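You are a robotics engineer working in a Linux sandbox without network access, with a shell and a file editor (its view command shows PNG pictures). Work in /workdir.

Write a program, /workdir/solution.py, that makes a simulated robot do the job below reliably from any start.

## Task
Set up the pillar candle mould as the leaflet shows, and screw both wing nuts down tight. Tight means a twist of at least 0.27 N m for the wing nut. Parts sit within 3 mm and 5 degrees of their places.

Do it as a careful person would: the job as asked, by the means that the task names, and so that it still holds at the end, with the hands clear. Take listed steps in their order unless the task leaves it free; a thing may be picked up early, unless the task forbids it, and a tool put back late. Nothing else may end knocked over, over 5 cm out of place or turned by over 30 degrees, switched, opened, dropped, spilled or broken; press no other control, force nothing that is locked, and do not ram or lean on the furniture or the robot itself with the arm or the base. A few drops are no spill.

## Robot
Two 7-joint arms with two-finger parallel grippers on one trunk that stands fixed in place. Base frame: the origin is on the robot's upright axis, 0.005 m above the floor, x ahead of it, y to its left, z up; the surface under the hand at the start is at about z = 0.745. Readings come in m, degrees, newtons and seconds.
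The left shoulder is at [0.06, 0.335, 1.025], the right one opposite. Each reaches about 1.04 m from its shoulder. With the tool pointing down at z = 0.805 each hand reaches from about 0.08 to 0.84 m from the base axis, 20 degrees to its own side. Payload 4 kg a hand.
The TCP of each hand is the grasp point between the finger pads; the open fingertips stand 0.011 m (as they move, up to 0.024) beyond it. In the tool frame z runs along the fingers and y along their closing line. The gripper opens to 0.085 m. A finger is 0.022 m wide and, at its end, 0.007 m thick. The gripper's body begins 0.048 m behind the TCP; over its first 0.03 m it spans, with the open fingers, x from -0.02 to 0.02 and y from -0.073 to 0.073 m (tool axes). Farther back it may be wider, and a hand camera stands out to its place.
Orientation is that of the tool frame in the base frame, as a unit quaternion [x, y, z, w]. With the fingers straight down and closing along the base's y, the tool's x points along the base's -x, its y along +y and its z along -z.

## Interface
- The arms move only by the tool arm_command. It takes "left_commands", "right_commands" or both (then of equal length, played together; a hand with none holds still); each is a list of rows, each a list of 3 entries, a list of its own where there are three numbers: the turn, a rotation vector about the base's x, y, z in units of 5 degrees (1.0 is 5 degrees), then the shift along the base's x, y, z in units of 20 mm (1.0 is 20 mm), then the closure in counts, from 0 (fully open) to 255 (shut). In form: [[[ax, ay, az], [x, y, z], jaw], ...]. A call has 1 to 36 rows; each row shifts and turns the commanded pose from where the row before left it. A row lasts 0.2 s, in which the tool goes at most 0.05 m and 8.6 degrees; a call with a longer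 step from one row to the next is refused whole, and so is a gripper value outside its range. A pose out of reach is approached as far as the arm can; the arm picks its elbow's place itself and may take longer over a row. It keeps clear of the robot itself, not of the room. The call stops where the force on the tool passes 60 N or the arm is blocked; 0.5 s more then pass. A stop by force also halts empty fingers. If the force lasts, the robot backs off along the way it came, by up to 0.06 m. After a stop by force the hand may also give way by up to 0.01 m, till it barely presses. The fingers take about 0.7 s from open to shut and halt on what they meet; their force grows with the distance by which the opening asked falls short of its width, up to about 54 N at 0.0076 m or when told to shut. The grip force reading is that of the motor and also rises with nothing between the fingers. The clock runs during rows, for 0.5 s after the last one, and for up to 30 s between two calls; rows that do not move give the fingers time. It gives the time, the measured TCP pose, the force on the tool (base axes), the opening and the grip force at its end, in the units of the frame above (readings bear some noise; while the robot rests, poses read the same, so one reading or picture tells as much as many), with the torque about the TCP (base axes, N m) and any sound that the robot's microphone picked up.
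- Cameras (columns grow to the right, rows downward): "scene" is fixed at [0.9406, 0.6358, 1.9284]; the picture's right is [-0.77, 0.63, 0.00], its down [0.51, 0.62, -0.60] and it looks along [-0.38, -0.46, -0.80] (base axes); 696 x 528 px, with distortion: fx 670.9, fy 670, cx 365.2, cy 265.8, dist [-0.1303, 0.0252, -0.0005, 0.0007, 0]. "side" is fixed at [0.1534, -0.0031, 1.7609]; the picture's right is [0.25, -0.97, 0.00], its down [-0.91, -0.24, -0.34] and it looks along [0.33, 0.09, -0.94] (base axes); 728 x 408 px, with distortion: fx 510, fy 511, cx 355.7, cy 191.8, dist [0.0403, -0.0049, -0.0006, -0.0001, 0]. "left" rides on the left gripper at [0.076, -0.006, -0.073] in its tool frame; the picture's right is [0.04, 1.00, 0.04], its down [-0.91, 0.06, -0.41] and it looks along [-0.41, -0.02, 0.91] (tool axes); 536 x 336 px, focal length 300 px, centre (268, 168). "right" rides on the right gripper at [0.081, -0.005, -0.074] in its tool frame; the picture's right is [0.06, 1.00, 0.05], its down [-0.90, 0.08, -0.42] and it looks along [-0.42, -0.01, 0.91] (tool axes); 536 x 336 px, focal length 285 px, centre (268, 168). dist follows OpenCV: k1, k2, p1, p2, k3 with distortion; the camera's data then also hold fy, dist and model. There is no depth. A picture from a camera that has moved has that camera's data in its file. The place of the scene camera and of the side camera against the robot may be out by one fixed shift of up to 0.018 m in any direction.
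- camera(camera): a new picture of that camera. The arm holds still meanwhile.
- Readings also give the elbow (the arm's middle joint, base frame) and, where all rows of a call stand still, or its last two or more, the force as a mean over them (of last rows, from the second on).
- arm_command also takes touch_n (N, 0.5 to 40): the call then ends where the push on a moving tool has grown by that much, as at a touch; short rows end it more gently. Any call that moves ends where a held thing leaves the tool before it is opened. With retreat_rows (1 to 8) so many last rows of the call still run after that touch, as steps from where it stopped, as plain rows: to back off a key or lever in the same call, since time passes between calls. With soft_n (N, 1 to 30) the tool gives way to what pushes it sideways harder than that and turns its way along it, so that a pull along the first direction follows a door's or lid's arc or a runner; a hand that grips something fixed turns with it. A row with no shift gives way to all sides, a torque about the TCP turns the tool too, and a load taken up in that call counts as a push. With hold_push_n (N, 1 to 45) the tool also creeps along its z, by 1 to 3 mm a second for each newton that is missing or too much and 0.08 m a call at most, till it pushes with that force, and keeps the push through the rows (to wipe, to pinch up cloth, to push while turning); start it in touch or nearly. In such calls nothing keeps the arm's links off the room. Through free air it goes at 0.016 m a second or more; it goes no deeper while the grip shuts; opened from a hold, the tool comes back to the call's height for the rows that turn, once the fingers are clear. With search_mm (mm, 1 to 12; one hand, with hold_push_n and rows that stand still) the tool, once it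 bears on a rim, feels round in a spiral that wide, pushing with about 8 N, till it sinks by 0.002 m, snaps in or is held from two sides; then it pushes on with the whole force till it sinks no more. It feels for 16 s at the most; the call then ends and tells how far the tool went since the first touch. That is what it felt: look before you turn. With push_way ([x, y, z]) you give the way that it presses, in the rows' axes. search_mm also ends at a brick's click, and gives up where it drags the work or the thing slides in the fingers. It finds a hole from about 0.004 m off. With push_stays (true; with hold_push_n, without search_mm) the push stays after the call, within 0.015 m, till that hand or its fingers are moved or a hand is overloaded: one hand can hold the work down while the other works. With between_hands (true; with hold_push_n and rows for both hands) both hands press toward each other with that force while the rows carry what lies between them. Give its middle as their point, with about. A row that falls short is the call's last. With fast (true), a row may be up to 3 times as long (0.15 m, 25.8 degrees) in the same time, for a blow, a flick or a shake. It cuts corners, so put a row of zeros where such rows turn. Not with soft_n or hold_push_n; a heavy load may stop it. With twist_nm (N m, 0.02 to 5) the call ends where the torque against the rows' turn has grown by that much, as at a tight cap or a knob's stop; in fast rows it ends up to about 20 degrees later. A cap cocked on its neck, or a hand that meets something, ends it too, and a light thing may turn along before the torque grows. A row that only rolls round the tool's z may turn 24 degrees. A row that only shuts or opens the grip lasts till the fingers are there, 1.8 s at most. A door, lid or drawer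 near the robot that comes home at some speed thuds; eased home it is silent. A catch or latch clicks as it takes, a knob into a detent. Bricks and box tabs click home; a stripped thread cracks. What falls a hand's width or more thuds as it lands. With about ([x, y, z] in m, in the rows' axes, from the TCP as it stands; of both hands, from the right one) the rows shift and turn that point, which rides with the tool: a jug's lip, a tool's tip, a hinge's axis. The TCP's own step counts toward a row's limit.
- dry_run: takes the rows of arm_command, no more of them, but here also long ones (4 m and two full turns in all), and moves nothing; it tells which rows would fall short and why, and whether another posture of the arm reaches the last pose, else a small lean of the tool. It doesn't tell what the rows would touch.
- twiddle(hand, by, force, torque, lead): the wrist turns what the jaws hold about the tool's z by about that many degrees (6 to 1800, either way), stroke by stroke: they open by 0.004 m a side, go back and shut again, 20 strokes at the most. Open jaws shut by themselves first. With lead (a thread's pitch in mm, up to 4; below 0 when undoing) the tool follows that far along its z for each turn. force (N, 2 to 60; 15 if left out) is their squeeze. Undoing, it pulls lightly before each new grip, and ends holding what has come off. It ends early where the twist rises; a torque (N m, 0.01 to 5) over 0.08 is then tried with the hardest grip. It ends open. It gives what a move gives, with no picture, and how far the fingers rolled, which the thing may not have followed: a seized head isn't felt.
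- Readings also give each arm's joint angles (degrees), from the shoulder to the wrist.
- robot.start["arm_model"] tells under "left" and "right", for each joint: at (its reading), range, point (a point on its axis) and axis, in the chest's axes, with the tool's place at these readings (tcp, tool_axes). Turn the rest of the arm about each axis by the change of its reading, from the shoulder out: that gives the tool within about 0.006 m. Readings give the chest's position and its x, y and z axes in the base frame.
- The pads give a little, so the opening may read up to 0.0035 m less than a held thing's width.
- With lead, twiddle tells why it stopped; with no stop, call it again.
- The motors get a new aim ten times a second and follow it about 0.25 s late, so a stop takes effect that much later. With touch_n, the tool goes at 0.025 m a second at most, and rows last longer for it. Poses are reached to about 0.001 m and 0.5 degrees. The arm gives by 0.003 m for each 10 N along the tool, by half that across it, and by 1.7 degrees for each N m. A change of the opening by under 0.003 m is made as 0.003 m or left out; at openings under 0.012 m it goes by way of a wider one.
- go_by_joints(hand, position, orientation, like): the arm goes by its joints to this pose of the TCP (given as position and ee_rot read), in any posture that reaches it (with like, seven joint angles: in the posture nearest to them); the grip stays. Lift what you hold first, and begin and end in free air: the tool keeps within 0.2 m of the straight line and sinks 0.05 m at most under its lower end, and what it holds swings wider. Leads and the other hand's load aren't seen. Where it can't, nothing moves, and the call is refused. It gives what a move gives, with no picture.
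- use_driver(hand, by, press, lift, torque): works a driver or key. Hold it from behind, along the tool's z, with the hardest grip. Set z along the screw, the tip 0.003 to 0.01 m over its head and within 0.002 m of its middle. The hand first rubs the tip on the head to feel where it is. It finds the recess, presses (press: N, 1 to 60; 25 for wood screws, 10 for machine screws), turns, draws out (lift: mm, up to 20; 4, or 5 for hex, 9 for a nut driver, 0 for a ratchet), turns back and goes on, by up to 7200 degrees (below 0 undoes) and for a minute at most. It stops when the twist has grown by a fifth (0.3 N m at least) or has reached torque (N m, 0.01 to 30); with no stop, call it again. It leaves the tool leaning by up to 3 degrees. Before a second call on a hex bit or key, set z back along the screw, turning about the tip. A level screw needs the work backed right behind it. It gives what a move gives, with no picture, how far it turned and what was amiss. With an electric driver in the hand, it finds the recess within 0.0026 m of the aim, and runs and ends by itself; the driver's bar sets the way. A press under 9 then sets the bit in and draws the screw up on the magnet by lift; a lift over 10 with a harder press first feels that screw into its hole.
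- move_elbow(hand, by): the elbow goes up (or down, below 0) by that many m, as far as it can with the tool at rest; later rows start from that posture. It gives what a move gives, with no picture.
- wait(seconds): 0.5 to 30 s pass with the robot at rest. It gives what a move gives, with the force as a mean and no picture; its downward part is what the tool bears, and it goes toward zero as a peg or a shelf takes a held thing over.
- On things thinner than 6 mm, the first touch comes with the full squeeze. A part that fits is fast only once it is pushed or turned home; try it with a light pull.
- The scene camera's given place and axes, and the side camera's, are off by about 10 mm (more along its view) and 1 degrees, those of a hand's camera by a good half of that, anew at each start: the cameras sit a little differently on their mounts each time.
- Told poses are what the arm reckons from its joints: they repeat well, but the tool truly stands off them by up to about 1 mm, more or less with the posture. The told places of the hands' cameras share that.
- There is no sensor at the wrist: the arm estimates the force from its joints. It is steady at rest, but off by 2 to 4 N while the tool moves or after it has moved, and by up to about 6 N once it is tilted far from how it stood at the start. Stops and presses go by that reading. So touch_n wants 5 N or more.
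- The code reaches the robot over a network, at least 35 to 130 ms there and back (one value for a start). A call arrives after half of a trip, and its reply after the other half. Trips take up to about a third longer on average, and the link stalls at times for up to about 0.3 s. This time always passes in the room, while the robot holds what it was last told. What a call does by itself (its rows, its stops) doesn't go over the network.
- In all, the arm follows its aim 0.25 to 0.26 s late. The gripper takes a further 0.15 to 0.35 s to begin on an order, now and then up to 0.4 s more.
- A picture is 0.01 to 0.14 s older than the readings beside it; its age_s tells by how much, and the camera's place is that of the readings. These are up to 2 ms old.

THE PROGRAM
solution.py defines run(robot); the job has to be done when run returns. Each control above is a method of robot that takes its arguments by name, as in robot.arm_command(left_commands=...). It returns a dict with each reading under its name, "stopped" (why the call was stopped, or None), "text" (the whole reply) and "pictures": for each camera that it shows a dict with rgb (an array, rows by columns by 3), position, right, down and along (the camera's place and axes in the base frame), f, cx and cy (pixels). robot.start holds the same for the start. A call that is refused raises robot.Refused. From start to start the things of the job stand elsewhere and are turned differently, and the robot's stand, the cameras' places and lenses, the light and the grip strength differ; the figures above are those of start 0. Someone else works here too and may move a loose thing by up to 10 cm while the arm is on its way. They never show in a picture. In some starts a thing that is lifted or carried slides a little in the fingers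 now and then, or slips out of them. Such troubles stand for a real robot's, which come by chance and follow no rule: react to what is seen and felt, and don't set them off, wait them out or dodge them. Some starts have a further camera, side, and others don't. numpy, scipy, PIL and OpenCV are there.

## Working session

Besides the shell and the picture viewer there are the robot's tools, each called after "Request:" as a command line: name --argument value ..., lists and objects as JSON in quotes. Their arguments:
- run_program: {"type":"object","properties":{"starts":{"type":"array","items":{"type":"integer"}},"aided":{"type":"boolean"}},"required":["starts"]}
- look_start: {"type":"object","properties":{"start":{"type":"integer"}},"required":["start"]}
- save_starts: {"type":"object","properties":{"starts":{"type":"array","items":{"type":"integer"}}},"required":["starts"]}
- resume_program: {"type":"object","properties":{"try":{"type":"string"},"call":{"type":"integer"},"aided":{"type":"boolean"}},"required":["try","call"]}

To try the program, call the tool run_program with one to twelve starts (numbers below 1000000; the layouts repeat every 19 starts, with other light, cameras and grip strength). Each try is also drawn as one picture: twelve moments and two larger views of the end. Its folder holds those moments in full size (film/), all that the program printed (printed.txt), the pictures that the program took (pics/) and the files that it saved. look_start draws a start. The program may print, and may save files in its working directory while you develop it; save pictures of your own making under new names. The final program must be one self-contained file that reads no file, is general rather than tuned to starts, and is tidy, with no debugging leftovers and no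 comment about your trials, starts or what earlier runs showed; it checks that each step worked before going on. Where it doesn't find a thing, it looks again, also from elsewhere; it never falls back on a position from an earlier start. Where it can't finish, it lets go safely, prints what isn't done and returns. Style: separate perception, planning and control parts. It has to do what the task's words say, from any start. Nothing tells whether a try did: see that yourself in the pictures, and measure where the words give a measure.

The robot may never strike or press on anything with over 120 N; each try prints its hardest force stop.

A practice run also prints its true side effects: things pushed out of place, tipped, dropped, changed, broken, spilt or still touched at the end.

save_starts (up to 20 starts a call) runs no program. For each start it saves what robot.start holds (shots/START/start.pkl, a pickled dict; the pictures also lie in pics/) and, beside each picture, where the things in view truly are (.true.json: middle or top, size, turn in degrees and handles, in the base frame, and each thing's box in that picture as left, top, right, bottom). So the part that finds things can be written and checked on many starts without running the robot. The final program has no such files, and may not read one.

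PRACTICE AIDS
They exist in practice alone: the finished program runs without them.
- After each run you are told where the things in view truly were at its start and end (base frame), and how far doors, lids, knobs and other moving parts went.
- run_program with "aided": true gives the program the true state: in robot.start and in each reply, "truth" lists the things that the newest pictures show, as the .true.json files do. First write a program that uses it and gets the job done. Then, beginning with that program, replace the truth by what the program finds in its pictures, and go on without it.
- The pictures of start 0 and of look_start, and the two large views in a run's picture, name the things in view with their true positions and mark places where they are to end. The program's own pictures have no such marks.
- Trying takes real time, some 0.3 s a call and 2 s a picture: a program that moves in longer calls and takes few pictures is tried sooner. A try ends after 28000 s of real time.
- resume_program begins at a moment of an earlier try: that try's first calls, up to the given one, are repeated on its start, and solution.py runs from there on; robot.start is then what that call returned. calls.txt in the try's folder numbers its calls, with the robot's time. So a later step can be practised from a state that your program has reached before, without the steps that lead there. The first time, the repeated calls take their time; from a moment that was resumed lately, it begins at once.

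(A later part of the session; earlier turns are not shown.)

```bash
cd /workdir && cat dev/src/e_kinematics.py dev/src/f1_ways.py dev/src/f2_grasps.py
```

```text
# ======================================================================
# Planning: postures, ways, views and grasps
# ======================================================================

class Kinematics:
    """Closed-form kinematics of one arm, with the elbow up."""

    TWISTS = np.arange(-105.0, 106.0, 15.0)

    def __init__(self, model, chest):
        points = np.array(model["point"] + [model["tcp"]])
        axes = unit(np.array(model["axis"]))
        tool = np.array(model["tool_axes"]).T
        for i, at in enumerate(model["at"]):
            back = turn(axes[i], -at)[:3, :3]
            points[i + 1:] = (points[i + 1:] - points[i]) @ back.T + points[i]
            axes[i + 1:] = axes[i + 1:] @ back.T
            tool = back @ tool
        self.signs = np.sign(axes.sum(axis=1))
        self.tool = np.round(tool)
        self.shoulder = np.r_[points[0, :2], points[1, 2]] + chest
        self.outward = np.sign(self.shoulder[1])
        self.offsets = points[2, 1] - points[0, 1], points[5, 1] - points[2, 1]
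        self.upper, self.fore, self.hand = np.diff(points[[1, 3, 5, 7], 2])
        self.limits = np.array(model["range"]) + [3, -3]
        self.limits[3, 0], self.limits[6] = 8, (-155, 155)
        self.elbow_room = 0.055

    def forward(self, joints):
        a = np.asarray(joints) * self.signs
        return (shift(self.shoulder) @ turn(Z, a[0]) @ turn(Y, a[1]) @ shift(Y * self.offsets[0]) @ turn(Z, a[2])
                @ shift(Y * self.offsets[1] + Z * self.upper) @ turn(Y, a[3]) @ shift(Z * self.fore)
                @ turn(Z, a[4]) @ turn(Y, a[5]) @ turn(Z, a[6]) @ pose_of(self.tool, Z * self.hand))

    def postures(self, tools):
        """Joints and discomfort (infinite out of reach) for each tool pose and each twist of the upper arm."""
        tools = np.asarray(tools)
        a, b = self.offsets
        wrist = (tools[:, :3, 3] - tools[:, :3, 2] * self.hand - self.shoulder)[:, None]
        t3 = np.broadcast_to(np.radians(self.TWISTS) * self.signs[2], (len(tools), len(self.TWISTS)))
        s3, c3 = np.sin(t3), np.cos(t3)
        rest = (wrist ** 2).sum(-1) - a * a - b * b - self.upper ** 2 - self.fore ** 2 - 2 * a * b * c3
        cos_part, sin_part = 2 * self.upper * self.fore, 2 * a * self.fore * s3
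        with np.errstate(invalid="ignore"):
            t4 = np.arctan2(sin_part, cos_part) + np.arccos(rest / np.hypot(cos_part, sin_part))
            out = self.fore * np.sin(t4)
            vx, vy, vz = out * c3 - b * s3, a + out * s3 + b * c3, self.upper + self.fore * np.cos(t4)
            t2 = np.arccos(wrist[..., 2] / np.hypot(vx, vz)) - np.arctan2(vx, vz)
            t1 = np.arctan2(wrist[..., 1], wrist[..., 0]) - np.arctan2(vy, vx * np.cos(t2) + vz * np.sin(t2))
            upper = self._turns(2, t1) @ self._turns(1, t2) @ self._turns(2, t3)
            m = np.swapaxes(upper @ self._turns(1, t4), -1, -2) @ (tools[:, None, :3, :3] @ self.tool.T)
            flip = np.where(abs(np.arctan2(m[..., 1, 2], m[..., 0, 2])) > 2, -1, 1)
            t5 = np.arctan2(flip * m[..., 1, 2], flip * m[..., 0, 2])
            t6 = flip * np.arccos(np.clip(m[..., 2, 2], -1, 1))
            t7 = np.arctan2(flip * m[..., 2, 1], -flip * m[..., 2, 0])
            joints = np.degrees(np.stack([t1, t2, t3, t4, t5, t6, t7], -1)) * self.signs
            return joints, self._discomfort(joints, upper[..., 2] * self.upper, wrist)

    def _discomfort(self, joints, elbow, wrist):
        margins = np.minimum(joints - self.limits[:, 0], self.limits[:, 1] - joints)
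        side = unit(np.cross(Z, wrist))
        swivel = np.degrees(np.arctan2((elbow * side).sum(-1), (elbow * np.cross(unit(wrist), side)).sum(-1)))
        discomfort = (((swivel * self.outward - 10) / 45) ** 2 + (joints[..., 6] / 200) ** 2
                      + 2 * (np.clip(1 - margins / 20, 0, 1) ** 2).sum(-1))
        elbow_out = elbow[..., 1] * self.outward
        possible = ((margins.min(-1) > 0) & (elbow_out < self.elbow_room) & (elbow[..., 2] > 0)
                    & (wrist[..., 0] > 0.05) & (abs(swivel) < 70) & (abs(joints[..., 0]) < 110))
        return np.where(possible, discomfort, np.inf)

    @staticmethod
    def _turns(axis, angles):
        i, j = (axis + 1) % 3, (axis + 2) % 3
        m = np.zeros(angles.shape + (3, 3))
        m[..., axis, axis] = 1
        m[..., i, i] = m[..., j, j] = np.cos(angles)
        m[..., j, i] = np.sin(angles)
        m[..., i, j] = -m[..., j, i]
        return m

    def solve(self, tools, near=None, stride=120.0):
        """The best posture for each tool pose and its cost, which counts the joints' way from near."""
        joints, cost = self.postures(tools)
        if near is not None:
            cost = cost + np.nan_to_num(abs(joints - near)).max(axis=-1) / stride
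        best = np.arange(len(joints)), cost.argmin(axis=1)
        return joints[best], cost[best]


DOWN = turn(Y, 180)


def touches(shape, pose, bodies, margin):
    """Whether the shape at this pose comes nearer than the margin to one of the bodies."""
    for body in bodies:
        local = inverse(body.pose) @ pose
        middle = apply(local, shape.middle)
        if np.linalg.norm(middle - np.clip(middle, *body.shape.bounds)) > shape.radius + margin:
            continue
        if (body.shape.distance(apply(local, shape.skin), margin) < margin
                or shape.distance(apply(inverse(local), body.shape.skin), margin) < margin):
            return True
    return False


def hand_is_clear(tool, width, bodies, margin, load=None):
    return not (touches(fingers(width), tool, bodies, margin) or touches(PALM, tool, bodies, margin + 3 * MM)
                or (load and touches(load.shape, tool @ load.pose, bodies, margin)))


def between(start, end, share):
    """A pose on the straight way from start to end."""
    return start @ nudge(twist_of(inverse(start) @ end) * share)


def line_is_clear(start, end, width, bodies, margin, load=None):
    count = int(apart(start, end)[0] / 0.015) + 1
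    return all(hand_is_clear(between(start, end, (i + 1) / count), width, bodies, margin, load) for i in range(count))


def within_reach(kinematics, tool):
    """The pose, leant toward the shoulder as little as the arm needs to reach it; None if no lean will do."""
    axis = unit(np.cross(tool[:3, 3] - kinematics.shoulder, Z))
    leant = [about(tool[:3, 3], turn(axis, angle)) @ tool for angle in (0, 2, 5, 9, 15, 24)]
    reached = np.isfinite(kinematics.solve(leant)[1])
    return leant[reached.argmax()] if reached.any() else None


def find_route(arm, goal, bodies):
    """The lowest clear way to the goal: straight up to one pose, by the joints to another, straight down."""
    kinematics = arm.kinematics
    posture = kinematics.solve([goal], arm.joints)[0][0]
    for level in np.arange(min(arm.aim[2, 3], goal[2, 3]), 1.25, 0.02):
        first, last = (pose if pose[2, 3] >= level else within_reach(kinematics, shift(Z * (level - pose[2, 3])) @ pose)
                       for pose in (arm.aim, goal))
        if first is None or last is None:
            break
        begin = arm.joints if first is arm.aim else kinematics.solve([first], arm.joints, stride=5)[0][0]
        end = posture if last is goal else kinematics.solve([last], posture, stride=5)[0][0]
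        way = np.linspace(begin, end, int(abs(end - begin).max() / 2.5) + 3)
        if all(hand_is_clear(kinematics.forward(joints), arm.width, bodies, 12 * MM, arm.load) for joints in way):
            if last is goal or line_is_clear(goal, last, arm.width, bodies, 0.5 * MM, arm.load):
                return first, last, end
    return None


@lru_cache(maxsize=None)
def viewing_attitudes():
    leans = [np.eye(4)] + [turn(heading(way), lean) for lean in (20, 40) for way in range(0, 360, 45)]
    return np.array([lean @ turn(Z, roll) @ DOWN for lean in leans for roll in range(0, 360, 30)])


def viewpoints(arm, target, distance, slant, bodies, earlier=(), asides=(-0.4, 0, 0.4), marks=None):
    """Clear tool poses, best first, from which the camera sees the target at about this distance and slant.

    They differ from the earlier views. The asides tell how far off the picture's middle the target may
    lie, and the marks are points that should not be hidden.
    """
    mount, tools, costs = arm.mount.pose, [], []
    for aside, stretch in itertools.product(asides, (1, 1.3, 1.7)):
        tool = viewing_attitudes().copy()
        ray = tool[:, :3, :3] @ mount[:3, :3] @ unit(np.array([aside, -0.1, 1]))
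        tool[:, :3, 3] = target - ray * distance * stretch - tool[:, :3, :3] @ mount[:3, 3]
        cost = ((np.degrees(np.arccos(-ray[:, 2])) - slant) / 15) ** 2 + 5 * (stretch - 1) + abs(aside) / 4
        for view in earlier:
            parallax = np.degrees(np.arccos(np.clip(ray @ unit(target - view.pose[:3, 3]), -1, 1)))
            cost += 8 * np.clip(1 - parallax / 50, 0, 1) ** 2
        tools.append(tool)
        costs.append(cost)
    tools, costs = np.concatenate(tools), np.concatenate(costs)
    costs += arm.kinematics.solve(tools, arm.joints, stride=60)[1]
    marks = target[None] if marks is None else marks
    queue = sorted((cost, False, i) for i, cost in enumerate(costs) if np.isfinite(cost))
    while queue:
        cost, checked, i = heapq.heappop(queue)
        if checked:
            yield tools[i]
        elif hand_is_clear(tools[i], arm.width, bodies, 16 * MM, arm.load):
            eye, hidden = (tools[i] @ mount)[:3, 3], np.zeros(len(marks), bool)
            for body in bodies:
                local = inverse(body.pose)
                if body.shape.distance(apply(local, marks), MM) > -MM / 2:
                    hidden |= body.shape.hides(apply(local, eye), apply(local, marks), -2 * MM)
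            heapq.heappush(queue, (cost + 8 * hidden.mean(), True, i))


GAP = 5 * MM


@dataclass
class Grasp:
    """The tool's pose in the part's frame, the part's width there and how far back the fingers are clear of it."""
    tool: np.ndarray
    width: float
    standoff: float
    rough: bool

    @property
    def opening(self):
        return self.width + 2 * GAP

    def fits(self, width):
        """Whether fingers that have halted at this width hold the part."""
        return width > 2 * MM and (self.rough or abs(width - self.width) < 3.5 * MM)


class Grasps:
    """All grasps of one kind of part, as arrays. Those with the same attitude differ only by a few millimetres."""

    def __init__(self, kind, holds, rough=False):
        mm, rows = kind.scale * MM, []
        for attitude, (hold, side, angle) in enumerate(itertools.product(holds, (1, -1), np.arange(0, 360, 7.5))):
            frame = shift(np.array(hold.point) * mm) @ turn(hold.closing, angle) @ swing(Y, side * hold.closing)
            tip = fingertip(hold.width * mm)
            for rank, depth in enumerate(hold.depths):
                for offset in (0, *hold.offsets, *np.negative(hold.offsets)):
                    rows.append((frame @ shift([offset * MM, 0, depth * mm - tip]), hold.width * mm,
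                                 hold.cost + rank + abs(offset) / 8, attitude))
        self.kind, self.rough = kind, rough
        self.tools, self.widths, self.costs, self.attitudes = map(np.array, zip(*rows))

    def __getitem__(self, index):
        tool, width = self.tools[index], self.widths[index]
        nearest = apply(inverse(tool), self.kind.shape.skin)[:, 2].min()
        return Grasp(tool, width, min(fingertip(width) - nearest + 12 * MM, 0.06), self.rough)

    def above(self, pose, level):
        """Which grasps of the part at this pose keep the hand over the level."""
        up, height = np.split(pose[2] @ self.tools, [3], axis=1)
        tips = (height[:, 0] + up[:, 2] * fingertip(self.widths) - abs(up[:, 0]) * 11 * MM
                - abs(up[:, 1]) * self.widths / 2)
        palm = (height + up @ np.vstack(PALM.corners).T).min(axis=1)
        return (tips > level - 0.5 * MM) & (palm > level + 5 * MM)


def pinches(kind, pose):
    """Rough holds all round the part as it lies, which serve to take it out of a tight place."""
    skin = kind.shape.skin / (kind.scale * MM)
    centre = skin.mean(axis=0)
    depth = -((skin - centre) @ pose[2, :3]).min()
    for way in range(0, 180, 9):
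        closing = heading(way) @ pose[:3, :3]
        across = (skin - centre) @ closing
        yield Hold(centre + closing * (across.min() + across.max()) / 2, closing, np.ptp(across),
                   (depth - 1.5, depth / 2, 0), (4, 8))


class Stop:
    """A pose in which a part is picked up or let go, with the cost of each grasp there for each arm.

    Let go, the part comes to rest at the stop called then, or in the seat with the given number.
    """

    def __init__(self, grasps, pose, arms, bodies, seat=None, toll=0.0, most_lean=80):
        self.grasps, self.pose, self.bodies, self.seat, self.toll = grasps, pose, bodies, seat, toll
        self.then, self.checked, kind = self, set(), grasps.kind
        lean = np.degrees(np.arccos(np.clip(-grasps.tools[:, :3, 2] @ pose[2, :3], -1, 1)))
        if seat is None:
            fitting = (lean < most_lean) & grasps.above(pose, apply(pose, kind.shape.skin)[:, 2].min())
            costs, lift = (lean / 35) ** 2, 0.03
        else:
            fitting = (lean < 1) & (grasps.costs == 0) if kind.screwed else lean < 25
            costs, lift = (lean / 10) ** 2, kind.entry[2]
        self.costs = np.full((len(arms), len(lean)), np.inf, np.float32)
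        if fitting.any():
            _, first, back = np.unique(grasps.attitudes[fitting], return_index=True, return_inverse=True)
            tools = pose @ grasps.tools[fitting][first]
            for row, arm in zip(self.costs, arms):
                comfort = arm.kinematics.solve(np.r_[tools, shift(Z * lift) @ tools])[1].reshape(2, -1).mean(axis=0)
                row[fitting] = (costs + grasps.costs / 2)[fitting] + comfort[back]

    def check(self, index):
        """Adds what the things around make this grasp cost; tells whether that had been done before."""
        if index in self.checked:
            return True
        self.checked.add(index)
        grasp, part = self.grasps[index], self.grasps.kind.body(self.pose)
        tool = self.pose @ grasp.tool
        way = [tool @ shift(-Z * back) for back in np.linspace(0, grasp.standoff, 4)]
        grounds = [body for body in self.bodies if body.kind in GROUNDS]
        things = [body for body in self.bodies if body.kind not in GROUNDS]

        def crowded(margin):
            """Only the ground may come nearer than the margin, and only from below."""
            hands = [(fingers(grasp.width), tool)] + [(fingers(grasp.opening), pose) for pose in way]
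            return any(touches(shape, pose, things, margin)
                       or touches(shape, shift(Z * (margin + 0.6 * MM)) @ pose, grounds, margin) for shape, pose in hands)

        if any(touches(PALM, pose, self.bodies, 5 * MM) for pose in way[::3]):
            self.costs[:, self.grasps.attitudes == self.grasps.attitudes[index]] += 2
            self.costs[:, index] = np.inf
        elif (crowded(MM) or touches(PALM, tool, [part], 3 * MM)
              or any(touches(fingers(grasp.opening), pose, [part], 2 * MM) for pose in way)):
            self.costs[:, index] = np.inf
        else:
            self.costs[:, index] += 3 * crowded(2.5 * MM) + crowded(6 * MM) + touches(PALM, tool, things, 0.02)
        return False


@dataclass
class Transfer:
    """One move of a part: by which arm, with which grasp, and to which stop."""
    arm: object
    grasp: Grasp
    target: Stop


def best_transfer(source, target, arms):
    """The cheapest transfer between two stops and its cost, which is infinite if there is none."""
    while True:
        costs = source.costs + target.costs
        arm, index = np.unravel_index(costs.argmin(), costs.shape)
        if np.isinf(costs[arm, index]) or (source.check(index) and target.check(index)):
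            return Transfer(arms[arm], source.grasps[index], target), costs[arm, index] + target.toll


def first_transfer(source, targets, arms):
    """The first of the cheapest chain of transfers from the source into a seat, by an A* search."""
    def expand(stop, spent, first):
        for target in targets:
            bound = spent + (stop.costs + target.costs).min() + target.toll + rest[target.then]
            heapq.heappush(queue, (bound, next(order), spent, stop, target, first))

    finish = np.min([target.costs for target in targets if target.seat is not None], axis=0)
    rest = {stop: 0 if stop.seat is not None else min((stop.costs + finish).min(), finish.min() + 15)
            for stop in targets}
    queue, order, reached = [], itertools.count(), set()
    expand(source, 0, None)
    while queue and np.isfinite(queue[0][0]):
        bound, _, spent, stop, target, first = heapq.heappop(queue)
        if target.then in reached:
            continue
        transfer, cost = best_transfer(stop, target, arms)
        if spent + cost + rest[target.then] > bound + 0.01:
            heapq.heappush(queue, (spent + cost + rest[target.then], next(order), spent, stop, target, first))
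        elif target.seat is not None:
            return first or transfer
        else:
            reached.add(target.then)
            expand(target.then, spent + cost, first or transfer)
    return None


class Planner:
    """Chooses the next transfer of one part. Tool poses like those at which a pick has failed are shunned."""

    def __init__(self, scene, part, arms, failed):
        self.scene, self.part, self.arms, self.failed = scene, part, arms, failed
        self.kind, self.bodies = scene.kit[part.kind], scene.obstacles(part)

    def plan(self):
        grasps = Grasps(self.kind, self.kind.holds)
        source, seats = self._source(grasps), self._seats(grasps)
        return (first_transfer(source, seats, self.arms)
                or first_transfer(source, seats + self._rests(grasps), self.arms) or self._pull_clear())

    def _stop(self, grasps, pose, **traits):
        return Stop(grasps, pose, self.arms, self.bodies, **traits)

    def _source(self, grasps):
        source = self._stop(grasps, self.part.pose)
        for tool in self.failed:
            off = inverse(tool) @ self.part.pose @ grasps.tools - np.eye(4)
            source.costs += 5 * (abs(off[:, :3]) < [0.15, 0.15, 0.15, 0.012]).all(axis=(1, 2))
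        return source

    def _seats(self, grasps):
        kind = self.kind
        turns = [turn(Z, yaw) for yaw in range(0, 360, 30)] if kind.screwed else kind.symmetries
        return [self._stop(grasps, self.scene.base.pose @ kind.seats[seat] @ same, seat=seat)
                for seat in self.scene.free_seats(kind) for same in turns]

    @cached_property
    def _spots(self):
        """A few level places with room for the part, near it and around the mould, each with its toll."""
        scene, part, table = self.scene, self.part, self.scene.table
        free = (ndimage.distance_transform_edt(table.top) * Plan.STEP > 0.04) & ~Plan.footprint(scene.things(part))
        room = sum(ndimage.distance_transform_edt(level & free) for level in (table.raised, table.bare & ~table.raised))
        room = np.minimum(room * Plan.STEP - part.shape.radius, 0.04)
        places = Plan.places(np.argwhere(room > 0.015)[::7])
        spots = np.c_[places, table.ground(places)]
        tolls = 8 + 10 * np.linalg.norm(spots - part.middle, axis=1) - 60 * Plan.at(room, places)
        anchors = [part.middle, *(part.middle + ring(0.1, 0, 3)), *(scene.base.middle + ring(0.18, 0, 6)[1:])]
        chosen = {(40 * np.linalg.norm(places - anchor[:2], axis=1) + tolls).argmin() for anchor in anchors if len(spots)}
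        return [(spots[i], tolls[i]) for i in sorted(chosen)]

    def _rests(self, grasps):
        """The stops at which the part may be put down on its way, to be turned over or gripped anew."""
        kind, stops = self.kind, []
        for (spot, toll), yaw, lie in itertools.product(self._spots, range(0, 360, 30), kind.lies[:2]):
            frame = shift(spot) @ turn(Z, yaw)
            rest = self._stop(grasps, frame @ kind.resting(lie), toll=toll)
            stops.append(rest)
            for share in (0.55, 1) if kind.slack and lie is kind.lies[0] else ():
                tilted = frame @ kind.resting(turn(X, share * kind.slack))
                stops.append(self._stop(grasps, tilted, toll=toll + 1.5 * share ** 2))
                stops[-1].then = rest
        return stops

    def _pull_clear(self):
        grasps = Grasps(self.kind, pinches(self.kind, self.part.pose), rough=True)
        source, lying = self._source(grasps), self.kind.resting(pose_of(self.part.pose[:3, :3]))
        options = [best_transfer(source, self._stop(grasps, shift(spot) @ lying, toll=toll, most_lean=20), self.arms)
                   for spot, toll in self._spots]
        transfer, cost = min(options, key=lambda option: option[1], default=(None, np.inf))
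        return transfer if np.isfinite(cost) else None
```

```bash
cd /workdir && cat dev/hook.py dev/mk.sh dev/load.py dev/mont.py dev/par.sh; ls runs | tail; ls runs/021_start23 | head -20
```

```text
# ---------------- development hook ----------------
import pickle,time,sys,os,traceback
np.set_printoptions(precision=1,suppress=True,linewidth=250)
NAME={'base':'mould base','half':'mould half','pin':'wick pin','band':'clamp band','bar':'top bar','nut':'wing nut'}
REC=[]; NOW={'clock':0,'truth':[],'n':0}; OVER=[]
def say(*a): print(f"#{NOW['n']} {NOW['clock']:.0f}s",' '.join(' '.join(str(x) for x in a).split()).replace('[ ','[').replace(' ]',']'),flush=True)
class Tape:
    def __init__(s,robot,past=(),start=None):
        s.robot,s.past=robot,list(past); s.start=start or robot.start; s.Refused=robot.Refused
    def __getattr__(s,name):
        def call(**k):
            if s.past:
                n,_,r=s.past.pop(0); assert n==name,f'tape diverges at {len(REC)}: {n} {name}'
            else:
                try: r=getattr(s.robot,name)(**k)
                except s.Refused as e: r=str(e)
            if not isinstance(r,str) and name!='camera': r={a:b for a,b in r.items() if a!='pictures'}
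            REC.append((name,k,r)); NOW['n']=len(REC)
            if isinstance(r,str): say('REFUSED',name,r[:150]); raise s.Refused(r)
            NOW['clock']=r.get('clock',NOW['clock'])
            if name=='camera': NOW['truth']=r.get('truth',[])
            odd=[f'{a}:{b}'[:170] for a,b in r.items() if 'reach' in a or a=='heard' or (a=='stopped' and b and 'asked' not in b)]
            if odd: say('!!',*odd)
            if 'search_mm' in k: say('GROPE',[l for l in r['text'].split('\n') if not l.startswith(('left','right','chest','clock','truth'))])
            return {a:b for a,b in r.items() if a!='truth'}
        return call
def err(body,pose=None):
    pose=body.pose if pose is None else pose; m=apply(pose,body.shape.middle); T=[t for t in NOW['truth'] if t['name']==NAME[body.kind]]
    if not T: return f'at {m/MM} t{tilt_of(pose):.0f}'
    t=min(T,key=lambda t:np.linalg.norm(t['centre']-m)); return f"err {(m-t['centre'])/MM} t{tilt_of(pose):.0f}/{t['tilt']}"
def overlay(views,bodies,others,tag):
    for v in views:
        px=[v.outline(b,others)[1] for b in bodies]; P=px[0] if len(px[0]) else np.array([[0,0],[535,335.]])
        c=(P.min(0)+P.max(0))/2; k=240/(np.ptp(P,axis=0).max()+40); M=np.c_[np.eye(2)*k,120-c*k]
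        im=cv2.warpAffine(np.ascontiguousarray(v.rgb[...,::-1]),M,(240,240),flags=cv2.INTER_CUBIC)
        for q,col in zip(px,[(0,255,0)]+[(0,200,255)]*9):
            for p in (q-c)*k+120: cv2.circle(im,(int(p[0]*16),int(p[1]*16)),7,col,-1,cv2.LINE_AA,4)
        cv2.putText(im,f"{NOW['n']} {tag}",(2,12),0,.42,(255,0,255),1); OVER.append(1); cv2.imwrite(f"{OUT}/{NOW['n']:04d}_{len(OVER):03d}_{tag.split()[0]}.jpg",im)
def spy(cls,name):
    def deco(f):
        old=getattr(cls,name); setattr(cls,name,lambda *a,**k:f(old,*a,**k))
    return deco
@spy(Scene,'take_stock')
def _(old,s,*a):
    n=len(s.loose); old(s,*a); say('stock',[f'{p.kind} {p.middle[:2]/MM} t{tilt_of(p.pose):.0f}' for p in s.loose[n:]])
@spy(Scene,'relocate')
def _(old,s,part,views):
    m,b=old(s,part,views); say('relocate',b.kind,f'{m:.2f}',len(views),'moved',(b.middle-part.middle)/MM,err(b)); overlay(views,[b],s.things(part),f'reloc {m:.2f}'); return m,b
@spy(Scene,'confirm')
def _(old,s,part,view,earlier):
    m=part.middle; r=old(s,part,view,earlier); say('confirm',r,f'{agreement([view],part,s.things()):.2f}',(part.middle-m)/MM,err(part)); overlay([view],[part],s.things(),'confirm'); return r
@spy(Scene,'follow_mould')
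def _(old,s,views,held=()):
    p=s.base.pose; r=old(s,views,held); t=twist_of(inverse(p)@s.base.pose)
    NOW['mould']=f"mould {r} {agreement(views,s.base,[*s.things(),*held]):.2f} {t[:3]/MM} {np.degrees(t[5]):.1f} {err(s.base).split(' t')[0]}"
    if held or not r: say(NOW['mould']); overlay(views,[*s.mould(),*held],[*s.things(),*held],'mould')
    return r
@spy(Scene,'follow_load')
def _(old,s,view,load):
    b=old(s,view,load); say('load',b.kind,f'{agreement([view],b,s.things()):.2f}',(b.middle-load.middle)/MM,np.degrees(twist_of(b.pose@inverse(load.pose))[3:]),err(b,view.pose_of(b))); overlay([view],[b],s.things(),'load'); return b
@spy(Scene,'follow_nut')
def _(old,s,view,seat,exp):
    p=old(s,view,seat,exp); b=s.kit['nut'].body(p); o=s.things(s.mounted['nut',seat])
    NOW['nut']=f"nut {agreement([view],b,o):.2f} {(p-exp)[:3,3]/MM} gap {(p[2,3]-s.bar_top())/MM:.1f} {err(b).split(' t')[0]}"; overlay([view],[b,s.base],o,'nut'); return p
@spy(Screwing,'_stroke')
def _(old,s):
    n=len(REC); r0=s.arm.roll
    try: return old(s)
    finally: h=s.arm.side; say(f'stroke {r0:.0f}>{s.arm.roll:.0f}',NOW['nut'],NOW['mould'].split(' err')[0].split(' at')[0],'|',' '.join(f"{r[h+'_ft_force'][2]:.0f}/{r[h+'_ft_torque'][2]:.2f}"+'S'*bool(r['stopped']) for _,_,r in REC[n:] if not isinstance(r,str)).replace('0.','.'))
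@spy(Scene,'check_seat')
def _(old,s,part,views):
    k=s.kit[part.kind]; b=refit(views,k.body(part.pose,4,3),s.things(part)); off=min((apply(inverse(s.base.pose@q),b.middle)-k.shape.middle for q in k.seats),key=np.linalg.norm)
    a=agreement(views,b,s.things(part)); overlay(views,[b,s.base],s.things(part),f'seat {a:.2f}'); rest=[f'{m.kind} {agreement(views,m,s.things()):.2f}' for m in s.mounted.values()]
    r=old(s,part,views); say('seat',r,part.kind,f'{a:.2f}',off/MM,err(b),NOW['mould'],*rest); return r
@spy(Planner,'plan')
def _(old,s):
    t0=time.process_time(); T=old(s)
    if T: say('plan',T.arm.side,'rough'*T.grasp.rough,f"w{T.grasp.width/MM:.1f} lean {180-tilt_of(s.part.pose@T.grasp.tool):.0f}>{180-tilt_of(T.target.pose@T.grasp.tool):.0f} seat {T.target.seat} to",T.target.pose[:3,3]/MM,f"t{tilt_of(T.target.pose):.0f} {time.process_time()-t0:.0f}s")
    return T
@spy(Handler,'pick')
def _(old,s,views):
    try: old(s,views)
    finally: say('pick',f'w{s.arm.width/MM:.1f}',twist_of(inverse(s.part.pose@s.grasp.tool)@s.arm.pose)[:3]/MM)
@spy(Arm,'feel')
def _(old,s,goal):
    r=old(s,goal)
    if s.load and (r or sys._getframe(2).f_code.co_name!='follow'): say('feel',r,((s.pose-goal)@s.load.pose)[:3,3]/MM,'f',s.force)
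    elif r and sys._getframe(2).f_code.co_name!='_reach': say('touch',sys._getframe(2).f_code.co_name,(s.pose-goal)[:3,3]/MM)
    return r
OUT='ov'; plain_run=run
def run(robot):
    os.makedirs(OUT,exist_ok=True); past,start=(),None
    if RESUME: d=pickle.load(open(f'/workdir/runs/{RESUME[0]}/tape.pkl','rb')); past,start=d['rec'][:RESUME[1]],d['start']
    tape=Tape(robot,past,start)
    try: plain_run(tape)
    except Exception: traceback.print_exc(file=sys.stdout)
    finally:
        say('cpu',time.process_time())
        if OUT=='ov': pickle.dump(dict(start=tape.start,rec=REC),open('tape.pkl','wb'))
#!/bin/bash
# mk.sh [plain | resume-try calls]
cd /workdir; cat dev/src/*.py > solution.py
if [ "$1" != plain ]; then
  cat dev/hook.py >> solution.py
  if [ -n "$1" ]; then echo "RESUME=('$1',$2)" >> solution.py; else echo "RESUME=None" >> solution.py; fi
  [ -f dev/extra.py ] && cat dev/extra.py >> solution.py
fi
python3 -c "exec(open('solution.py').read())" && wc -l solution.py
import sys,pickle,json,os,glob,time
sys.path.insert(0,'/workdir/dev')
for f in sorted(glob.glob('/workdir/dev/src/*.py')): exec(compile(open(f).read(),f,'exec'))
from mont import mont
np.set_printoptions(precision=2,suppress=True,linewidth=200)
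def draw(v,bodies,k=3,pad=20,size=None,others=(),full=False):
    px=[v.outline(b,others)[1] for b in bodies]; P=np.vstack(px+[np.zeros((0,2))])
    if full: lo,hi=np.array([0,0]),np.array([536,336])
    elif not len(P): return np.zeros((10,10,3),'u1')
    else: lo=np.maximum(P.min(0)-pad,0).astype(int); hi=np.minimum(P.max(0)+pad,[535,335]).astype(int)
    if size: k=size/(hi-lo).max()
    im=cv2.resize(np.ascontiguousarray(v.rgb[lo[1]:hi[1],lo[0]:hi[0],::-1]),None,fx=k,fy=k,interpolation=cv2.INTER_CUBIC)
    for p in (P-lo+0.5)*k-0.5: cv2.circle(im,(int(p[0]*16),int(p[1]*16)),10,(0,255,0),-1,cv2.LINE_AA,4)
    return im
NAME={'base':'mould base','half':'mould half','pin':'wick pin','band':'clamp band','bar':'top bar','nut':'wing nut','leaflet':'mould leaflet'}
exec(open('/workdir/dev/truthlib.py').read())
class NS:
    def __init__(s,**k): s.__dict__.update(k)
def dataset(s):
    d=pickle.load(open(glob.glob(f'/workdir/runs/0[12][890]_start{s}/log.pkl')[0] if s!=20 else '/workdir/runs/019_start20/log.pkl','rb'))
    mounts={h:Belief(m,7,0.7) for h,m in d['mounts'].items()}; views=[]
    for l in d['log']:
        v=View(l['pic'],mounts[l['side']],l['width']); v.tag=l['tag']; v.side=l['side']; v.truth=l['truth']; v.log=l; views.append(v)
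    k=[t for t in d['truth'] if t['name']=='mould base'][0]['size'][0]/0.17
    return NS(views=views,mounts=mounts,k=k,truth=d['truth'],start=d['start'],bodies=[b for b in (true_body(t,k) for t in d['truth']) if b],
              of=lambda tag,side=None:[v for v in views if v.tag==tag and side in(None,v.side)])
def calibrated(s):
    D=dataset(s); c=pickle.load(open(f'/workdir/dev/cal/{s}.pkl','rb'))
    for h,m in D.mounts.items(): m.pose=c['mounts'][h]
    D.scale=c['k']; D.base=Body('base',true_shape('base',c['k']),Belief(c['base'])); D.z=c['base'][2,3]
    D.true=lambda kind:[b for b in D.bodies if b.kind==kind]
    return D
import sys,cv2,numpy as np
def mont(files,out,cols=2,scale=1.0,label=True):
    ims=[]
    for f in files:
        im=cv2.imread(f) if isinstance(f,str) else f
        im=cv2.resize(im,None,fx=scale,fy=scale,interpolation=cv2.INTER_CUBIC if scale>1 else cv2.INTER_AREA)
        if label and isinstance(f,str): cv2.putText(im,f[-38:],(4,14),0,0.45,(0,255,255),1)
        ims.append(im)
    h=max(i.shape[0] for i in ims);w=max(i.shape[1] for i in ims)
    rows=(len(ims)+cols-1)//cols
    M=np.zeros((rows*h,cols*w,3),np.uint8)
    for k,i in enumerate(ims):
        M[k//cols*h:k//cols*h+i.shape[0],k%cols*w:k%cols*w+i.shape[1]]=i
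    cv2.imwrite(out,M)
if __name__=='__main__':
    mont(sys.argv[4:],sys.argv[1],int(sys.argv[2]),float(sys.argv[3]))
#!/bin/bash
# usage: par.sh script [starts...]
export OMP_NUM_THREADS=1 OPENBLAS_NUM_THREADS=1
f=$1; shift; S=(${@:-$(seq 19 37)}); n=$(( (${#S[@]}+1)/2 ))
python3 $f ${S[@]:0:$n} > /tmp/p1.txt 2>&1 & python3 $f ${S[@]:$n} > /tmp/p2.txt 2>&1; wait; cat /tmp/p1.txt /tmp/p2.txt | sed -E 's/ +/ /g; s/\[ /[/g; s/ \]/]/g'
020_start30
020_start31
020_start32
020_start33
020_start34
020_start35
020_start36
020_start37
021_start20
021_start23
calls.txt
film
film.png
ov
pics
printed.txt
solution.py
tape.pkl
```

```bash
cd /workdir && cat dev/src/d2_table.py dev/src/d3_find.py
```

```text
class Plan:
    """A grid over the table, as seen from above."""

    STEP, CORNER, SIZE = 0.002, np.array([0.15, -0.9]), (430, 900)

    @classmethod
    def places(cls, cells):
        return cls.CORNER + np.asarray(cells) * cls.STEP

    @classmethod
    def at(cls, layer, places):
        cells = np.round((np.asarray(places)[..., :2] - cls.CORNER) / cls.STEP).astype(int)
        cells = np.clip(cells, 0, np.array(cls.SIZE) - 1)
        return layer[cells[..., 0], cells[..., 1]]

    @classmethod
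    def homography(cls, view, height):
        """From a cell's column and row, on the level at this height, to the view's pixels."""
        return view.lens @ np.c_[Y * cls.STEP, X * cls.STEP, np.r_[cls.CORNER, height] - view.pose[:3, 3]]

    @classmethod
    def laid_flat(cls, view, mask, height):
        """A picture's mask as it falls on the level at this height."""
        return cv2.warpPerspective((mask & view.downward).astype(np.uint8), cls.homography(view, height),
                                   cls.SIZE[::-1], flags=cv2.WARP_INVERSE_MAP | cv2.INTER_LINEAR) > 0

    @classmethod
    def around(cls, place, radius):
        return np.linalg.norm(cls.places(np.indices(cls.SIZE).transpose(1, 2, 0)) - place[:2], axis=2) < radius

    @classmethod
    def footprint(cls, bodies):
        mask = np.zeros(cls.SIZE, np.uint8)
        for body in bodies:
            cells = (apply(body.pose, np.vstack(body.shape.corners))[:, :2] - cls.CORNER) / cls.STEP
            cv2.fillConvexPoly(mask, cv2.convexHull(np.round(cells[:, ::-1]).astype(np.int32)), 1)
        return mask > 0


@lru_cache(maxsize=8)
def tints(view):
    """For each pixel the logarithms of red over green, of blue over green, and of green."""
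    red, green, blue = np.log(cv2.GaussianBlur(smoothed(view), (0, 0), 0.8) + 6).transpose(2, 0, 1)
    return np.dstack([red - green, blue - green, green])


@lru_cache(maxsize=8)
def materials(view):
    """Masks by colour. The table is the greenest of the common tints; the rest is told against it."""
    red, blue, green = tints(view).transpose(2, 0, 1)
    clear = ~view.silhouette([view.fingers], 12)
    lit = clear & (green > np.log(60))
    counts = np.histogram2d(red[lit], blue[lit], 121, [[-0.605, 0.605]] * 2)[0]
    counts = ndimage.gaussian_filter(counts, 1.5)
    common = np.argwhere((counts == ndimage.maximum_filter(counts, 7)) & (counts >= 0.25 * counts.max())) / 100 - 0.6
    tint = common[(common @ [1, 0.5]).argmin()]
    warmth, blueness = red - tint[0], blue - tint[1]
    table = clear & (np.hypot(warmth, blueness) < 0.07)
    light, other = green - np.median(green[table]), clear & ~table
    return {"table": table & (light > -0.5),
            "blue": other & (blueness - warmth > 0.13) & (blueness > 0.13),
            "dark": other & (light < -0.2) & (warmth > 0.07) & (warmth > blueness) & (blueness > -0.06),
            "wood": other & (light > -0.25) & (warmth > 0.12) & (warmth - blueness > 0.17)}


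def largest_patch(mask, radius):
    """The largest patch of the mask once all that is narrower than twice the radius is gone."""
    labels, count = ndimage.label(cv2.morphologyEx(mask.astype(np.uint8), cv2.MORPH_OPEN, disc(radius / Plan.STEP)))
    return labels == (np.bincount(labels.ravel())[1:].argmax() + 1 if count else -1)


def seen_as(material, views, height):
    return np.any([Plan.laid_flat(view, materials(view)[material], height) for view in views], axis=0)


def rectangle_of(patch):
    """Middle, sides and yaw of the rectangle on which most of the patch's rim lies."""
    def profiles(yaw):
        local = (rim - middle) @ turn(Z, yaw)[:2, :2]
        return np.array([ndimage.gaussian_filter1d(np.histogram(along, 500, (-0.25, 0.25))[0] * 1.0, 1.5)
                         for along in local.T])

    rim = Plan.places(np.argwhere(patch & ~ndimage.binary_erosion(patch)))
    middle = rim.mean(axis=0)
    yaw = max(np.arange(-45, 45, 0.25), key=lambda angle: (profiles(angle) ** 2).sum())
    ends = (profiles(yaw).reshape(2, 2, 250).argmax(axis=2) + [-250, 1]) * MM
    return middle + turn(Z, yaw)[:2, :2] @ ends.mean(axis=1), np.ptp(ends, axis=1), yaw


def find_board(material, views, height, covered):
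    patch = largest_patch(ndimage.binary_fill_holes(seen_as(material, views, height + BOARD * MM) & covered), 0.02)
    if patch.sum() * Plan.STEP ** 2 < 0.02:
        return None
    middle, sides, yaw = rectangle_of(patch)
    return Body("board", Shape(6).prism(*block(*sides / MM, (0, BOARD))), Belief(shift([*middle, height]) @ turn(Z, yaw)))


class Table:
    """The table's top as a mask of the plan, with the two boards on it."""

    def __init__(self, views, height):
        bare = seen_as("table", views, height)
        cells = np.argwhere(largest_patch(bare, 0.004))[:, ::-1].astype(np.int32)
        if not len(cells):
            raise Trouble("the table is not to be seen")
        self.height, self.top = height, cv2.fillConvexPoly(np.zeros(Plan.SIZE, np.uint8), cv2.convexHull(cells), 1) > 0
        self.dark, self.wood = (find_board(material, views, height, self.top & ~bare) for material in ("dark", "wood"))
        self.boards = [board for board in (self.dark, self.wood) if board]
        self.raised = Plan.footprint(self.boards)
        self.bare = cv2.morphologyEx(bare.astype(np.uint8), cv2.MORPH_CLOSE, disc(4)) > 0
        self.left_end = Plan.places(np.median([np.flatnonzero(row)[-1] for row in self.top[:300] if row.any()]))[1]

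    def ground(self, place):
        return self.height + BOARD * MM * Plan.at(self.raised, place)

    def seen_in(self, view):
        """The pixels that show the top or what stands before it."""
        return view.downward & (cv2.warpPerspective(self.top.astype(np.uint8), Plan.homography(view, self.height),
                                                    view.rgb.shape[1::-1]) > 0)


LEVEL = (0.03, 0.03, 30)


def scan(views, model, poses, reach, step, others=()):
    """Slides the model over the level about each pose; gives the support and place for each, best first."""
    offsets = lattice(reach, step) @ np.eye(2, 3)
    support, counts = np.zeros((len(poses), len(offsets))), np.full(len(poses), 8)
    for view in views:
        eye, lens, free = view.pose[:3, 3], view.lens, unknown_pixels(view, tuple(others), 0)
        slides = (lens @ offsets.T).astype(np.float32)[..., None]
        for i, pose in enumerate(poses):
            points, tangents = model.shape.sketch_from((eye - pose[:3, 3]) @ pose[:3, :3])
            rays, leads = lens @ (apply(pose, points) - eye).T, lens @ pose[:3, :3] @ tangents.T
            pixels = rays[:2] / np.maximum(rays[2], MM)
            along = leads[:2] - pixels * leads[2]
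            shown = view.frames(pixels.T) & (np.hypot(*along) > 0.3 * view.focal)
            shown[shown] = free[pixels[1, shown].astype(int), pixels[0, shown].astype(int)]
            u, v, depth = rays[:, None, shown].astype(np.float32) + slides
            support[i] += edge_support(view, u / depth, v / depth, np.c_[-along[1], along[0]][shown])
            counts[i] += shown.sum()
    results = [(row.max() / count, shift(offsets[row.argmax()]) @ pose) for row, count, pose in zip(support, counts, poses)]
    return sorted(results, key=lambda result: -result[0])


@lru_cache(maxsize=24)
def unknown_pixels(view, known, margin):
    return ~view.silhouette(known, margin) & ~view.silhouette([view.fingers], 6)


def find_base(views, height):
    """The mould's base, roughly, as the blue patch that its edges fit best."""
    model, found = Body("base", base_shape(), None), []
    for view in views:
        blue = cv2.morphologyEx(seen_as("blue", [view], height).astype(np.uint8), cv2.MORPH_CLOSE, disc(8))
        _, _, sizes, middles = cv2.connectedComponentsWithStats(cv2.morphologyEx(blue, cv2.MORPH_OPEN, disc(15)))
        for middle in middles[1:][sizes[1:, cv2.CC_STAT_AREA] * Plan.STEP ** 2 > 0.008]:
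            place = np.r_[Plan.places(middle[::-1]), height]
            poses = [shift(place + (place - view.pose[:3, 3]) * farther) @ turn(Z, yaw)
                     for farther in (0, 0.06) for yaw in range(0, 180, 4)]
            base = model.at(scan([view], model, poses, 0.036, 0.003)[0][1], 50, LEVEL)
            fit([(view, base)], [base.belief], reaches=(5, 3, 2))
            found.append((agreement([view], base), base))
    merit, base = max(found, key=lambda pair: pair[0], default=(0, None))
    return base if merit > 0.45 else None


def calibrate(views, base, pads=False):
    """Fits the cameras' mounts and the base's pose and size to all views; gives the factor of the size."""
    views = [view for view in views if len(view.outline(base)[0]) > 100]
    free = [base.belief, *{view.mount: None for view in views}]
    sightings = [(view, base) for view in views]
    growth = fit(sightings, free, reaches=(40, 20, 10, 6, 4), sized=base)
    sightings += [(view, view.fingers) for view in views if pads]
    return growth * fit(sightings, free + [view.stance for view in views], reaches=(7, 5, 3, 2, 2), sized=base)


def find_fixture(views, model, poses, reach, step, others):
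    """A thing that stands level within reach of one of the poses, and how well the pictures bear it out."""
    body = model.at(scan(views, model, poses, reach, step, others)[0][1], (50, 50, 0.5), LEVEL)
    fit([(view, body) for view in views], [body.belief], others, reaches=(6, 4, 3, 2))
    return body, agreement(views, body, others)


def find_leaflet(views, base):
    poses = [shift(base.pose[:3, 3] + [ahead, aside, 0]) @ turn(Z, yaw)
             for ahead in (0.14, 0.26) for aside in (-0.12, 0, 0.12) for yaw in np.arange(-15, 15.1, 1.5)]
    return find_fixture(views, Body("leaflet", leaflet_shape(), None), poses, 0.061, 0.004, [base])


def find_sticks(views, board, others):
    sides, found = np.ptp(board.shape.bounds, axis=0)[:2] / MM, []
    for quarter in range(4):
        model = Body("sticks", sticks_shape(*np.roll(sides, quarter)), None)
        found.append(find_fixture(views, model, [board.pose @ turn(Z, 90 * quarter)], 6.1 * MM, MM, others))
    return max(found, key=lambda result: result[1])


def plain_pixels(view, area, leeway):
    """The pixels whose colour is like most of those in the area."""
    colours = tints(view)[area][::5]
    if len(colours) < 30:
        return area
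    usual = abs(colours - np.median(colours, axis=0)) < [0.08, 0.08, 0.3]
    colours = colours[usual.all(axis=1)] if usual.all(axis=1).sum() > 10 else colours
    off = tints(view) - colours.mean(axis=0)
    return (off @ np.linalg.inv(np.cov(colours.T) + np.diag(leeway) ** 2) * off).sum(axis=2) < 16


@lru_cache(maxsize=12)
def oddities(view, table):
    """The pixels over the table that have neither its colour nor that of a board in their place."""
    clear = ~view.silhouette([view.fingers], 6)
    odd = clear & table.seen_in(view)
    bare = odd & ~view.silhouette(table.boards, 4)
    odd &= ~plain_pixels(view, bare & materials(view)["table"], (0.01, 0.01, 0.07))
    for board in table.boards:
        whole = view.silhouette([board], 4)
        inner = cv2.erode(whole.astype(np.uint8), disc(12)) > 0
        odd &= ~(whole & plain_pixels(view, inner & clear, (0.012, 0.012, 0.06)))
    return cv2.morphologyEx(odd.astype(np.uint8), cv2.MORPH_OPEN, disc(1)) > 0


def unexplained(views, table, above, known):
    """The cells of the plan over which, so far above the table, most views show something unknown."""
    odd, seen = np.zeros(Plan.SIZE), np.zeros(Plan.SIZE)
    for view in views:
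        unknown = unknown_pixels(view, tuple(known), 3)
        flat = Plan.laid_flat(view, oddities(view, table) & unknown, table.height + above).astype(np.uint8)
        near = cv2.dilate(cv2.morphologyEx(flat, cv2.MORPH_OPEN, disc(2)), disc((6 * MM + above / 2) / Plan.STEP)) > 0
        odd += near
        seen += near | Plan.laid_flat(view, unknown, table.height + above)
    return odd > 0.55 * seen


def overlap(views, body, table, others):
    """How well the body's silhouette matches what is odd at and about it, from 0 to 1."""
    both = either = 0
    for view in views:
        free = unknown_pixels(view, tuple(other for other in others if other is not body), 3)
        margin = min(30, 0.015 * view.focal / view.project(body.middle)[1])
        own, odd = view.silhouette([body]) & free, oddities(view, table) & view.silhouette([body], margin) & free
        both, either = both + (own & odd).sum(), either + (own | odd).sum()
    return both / (either + 20)


def merit(views, body, table, others):
    """How surely the body is there, from 0 to 1."""
    return 0.65 * agreement(views, body, others) + 0.35 * overlap(views, body, table, others)


def search(kind, lies, views, table, others, region):
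    """Candidates for a part whose middle is over the region of the plan, as (merit, body), best first."""
    tile, model, rough = 0.04, kind.body(None), []
    for rest in map(kind.resting, lies):
        above = apply(rest, kind.shape.middle)[2] + BOARD * MM / 2
        places = Plan.places(np.argwhere(region & unexplained(views, table, above, others)))
        radius = np.linalg.norm(apply(rest, kind.shape.skin)[:, :2], axis=1).max()
        period = min([apart(same, np.eye(4))[1] for same in kind.symmetries[1:]
                      if tilt_of(rest @ same @ inverse(rest)) < 1], default=360)
        for place in np.unique(np.round(places / tile), axis=0) * tile:
            middle = np.r_[place, table.height + above]
            near = sorted((view for view in views if view.shows(middle + ring(tile / 2, 0, 4), [view.fingers]).all()),
                          key=lambda view: np.linalg.norm(view.pose[:3, 3] - middle))[:2]
            for ground in {table.ground(middle + corner) for corner in ring(tile * 0.7, 0, 8)} if near else ():
                poses = [shift([*place, ground]) @ turn(Z, yaw) @ rest
                         for yaw in np.arange(0, period, np.degrees(6 * MM / radius))]
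                rough += scan(near, model, poses, tile / 2 + MM, 2.5 * MM, others)[:1]
    found = []
    for _, pose in sorted(rough, key=lambda result: -result[0])[:12]:
        body = kind.body(pose, (20, 20, 3), 15)
        fit([(view, body) for view in views], [body.belief], others, reaches=(5, 3, 2, 2))
        found.append((merit(views, body, table, others), body))
    return sorted(found, key=lambda result: -result[0])
```

View /workdir/runs/021_start23/film.png

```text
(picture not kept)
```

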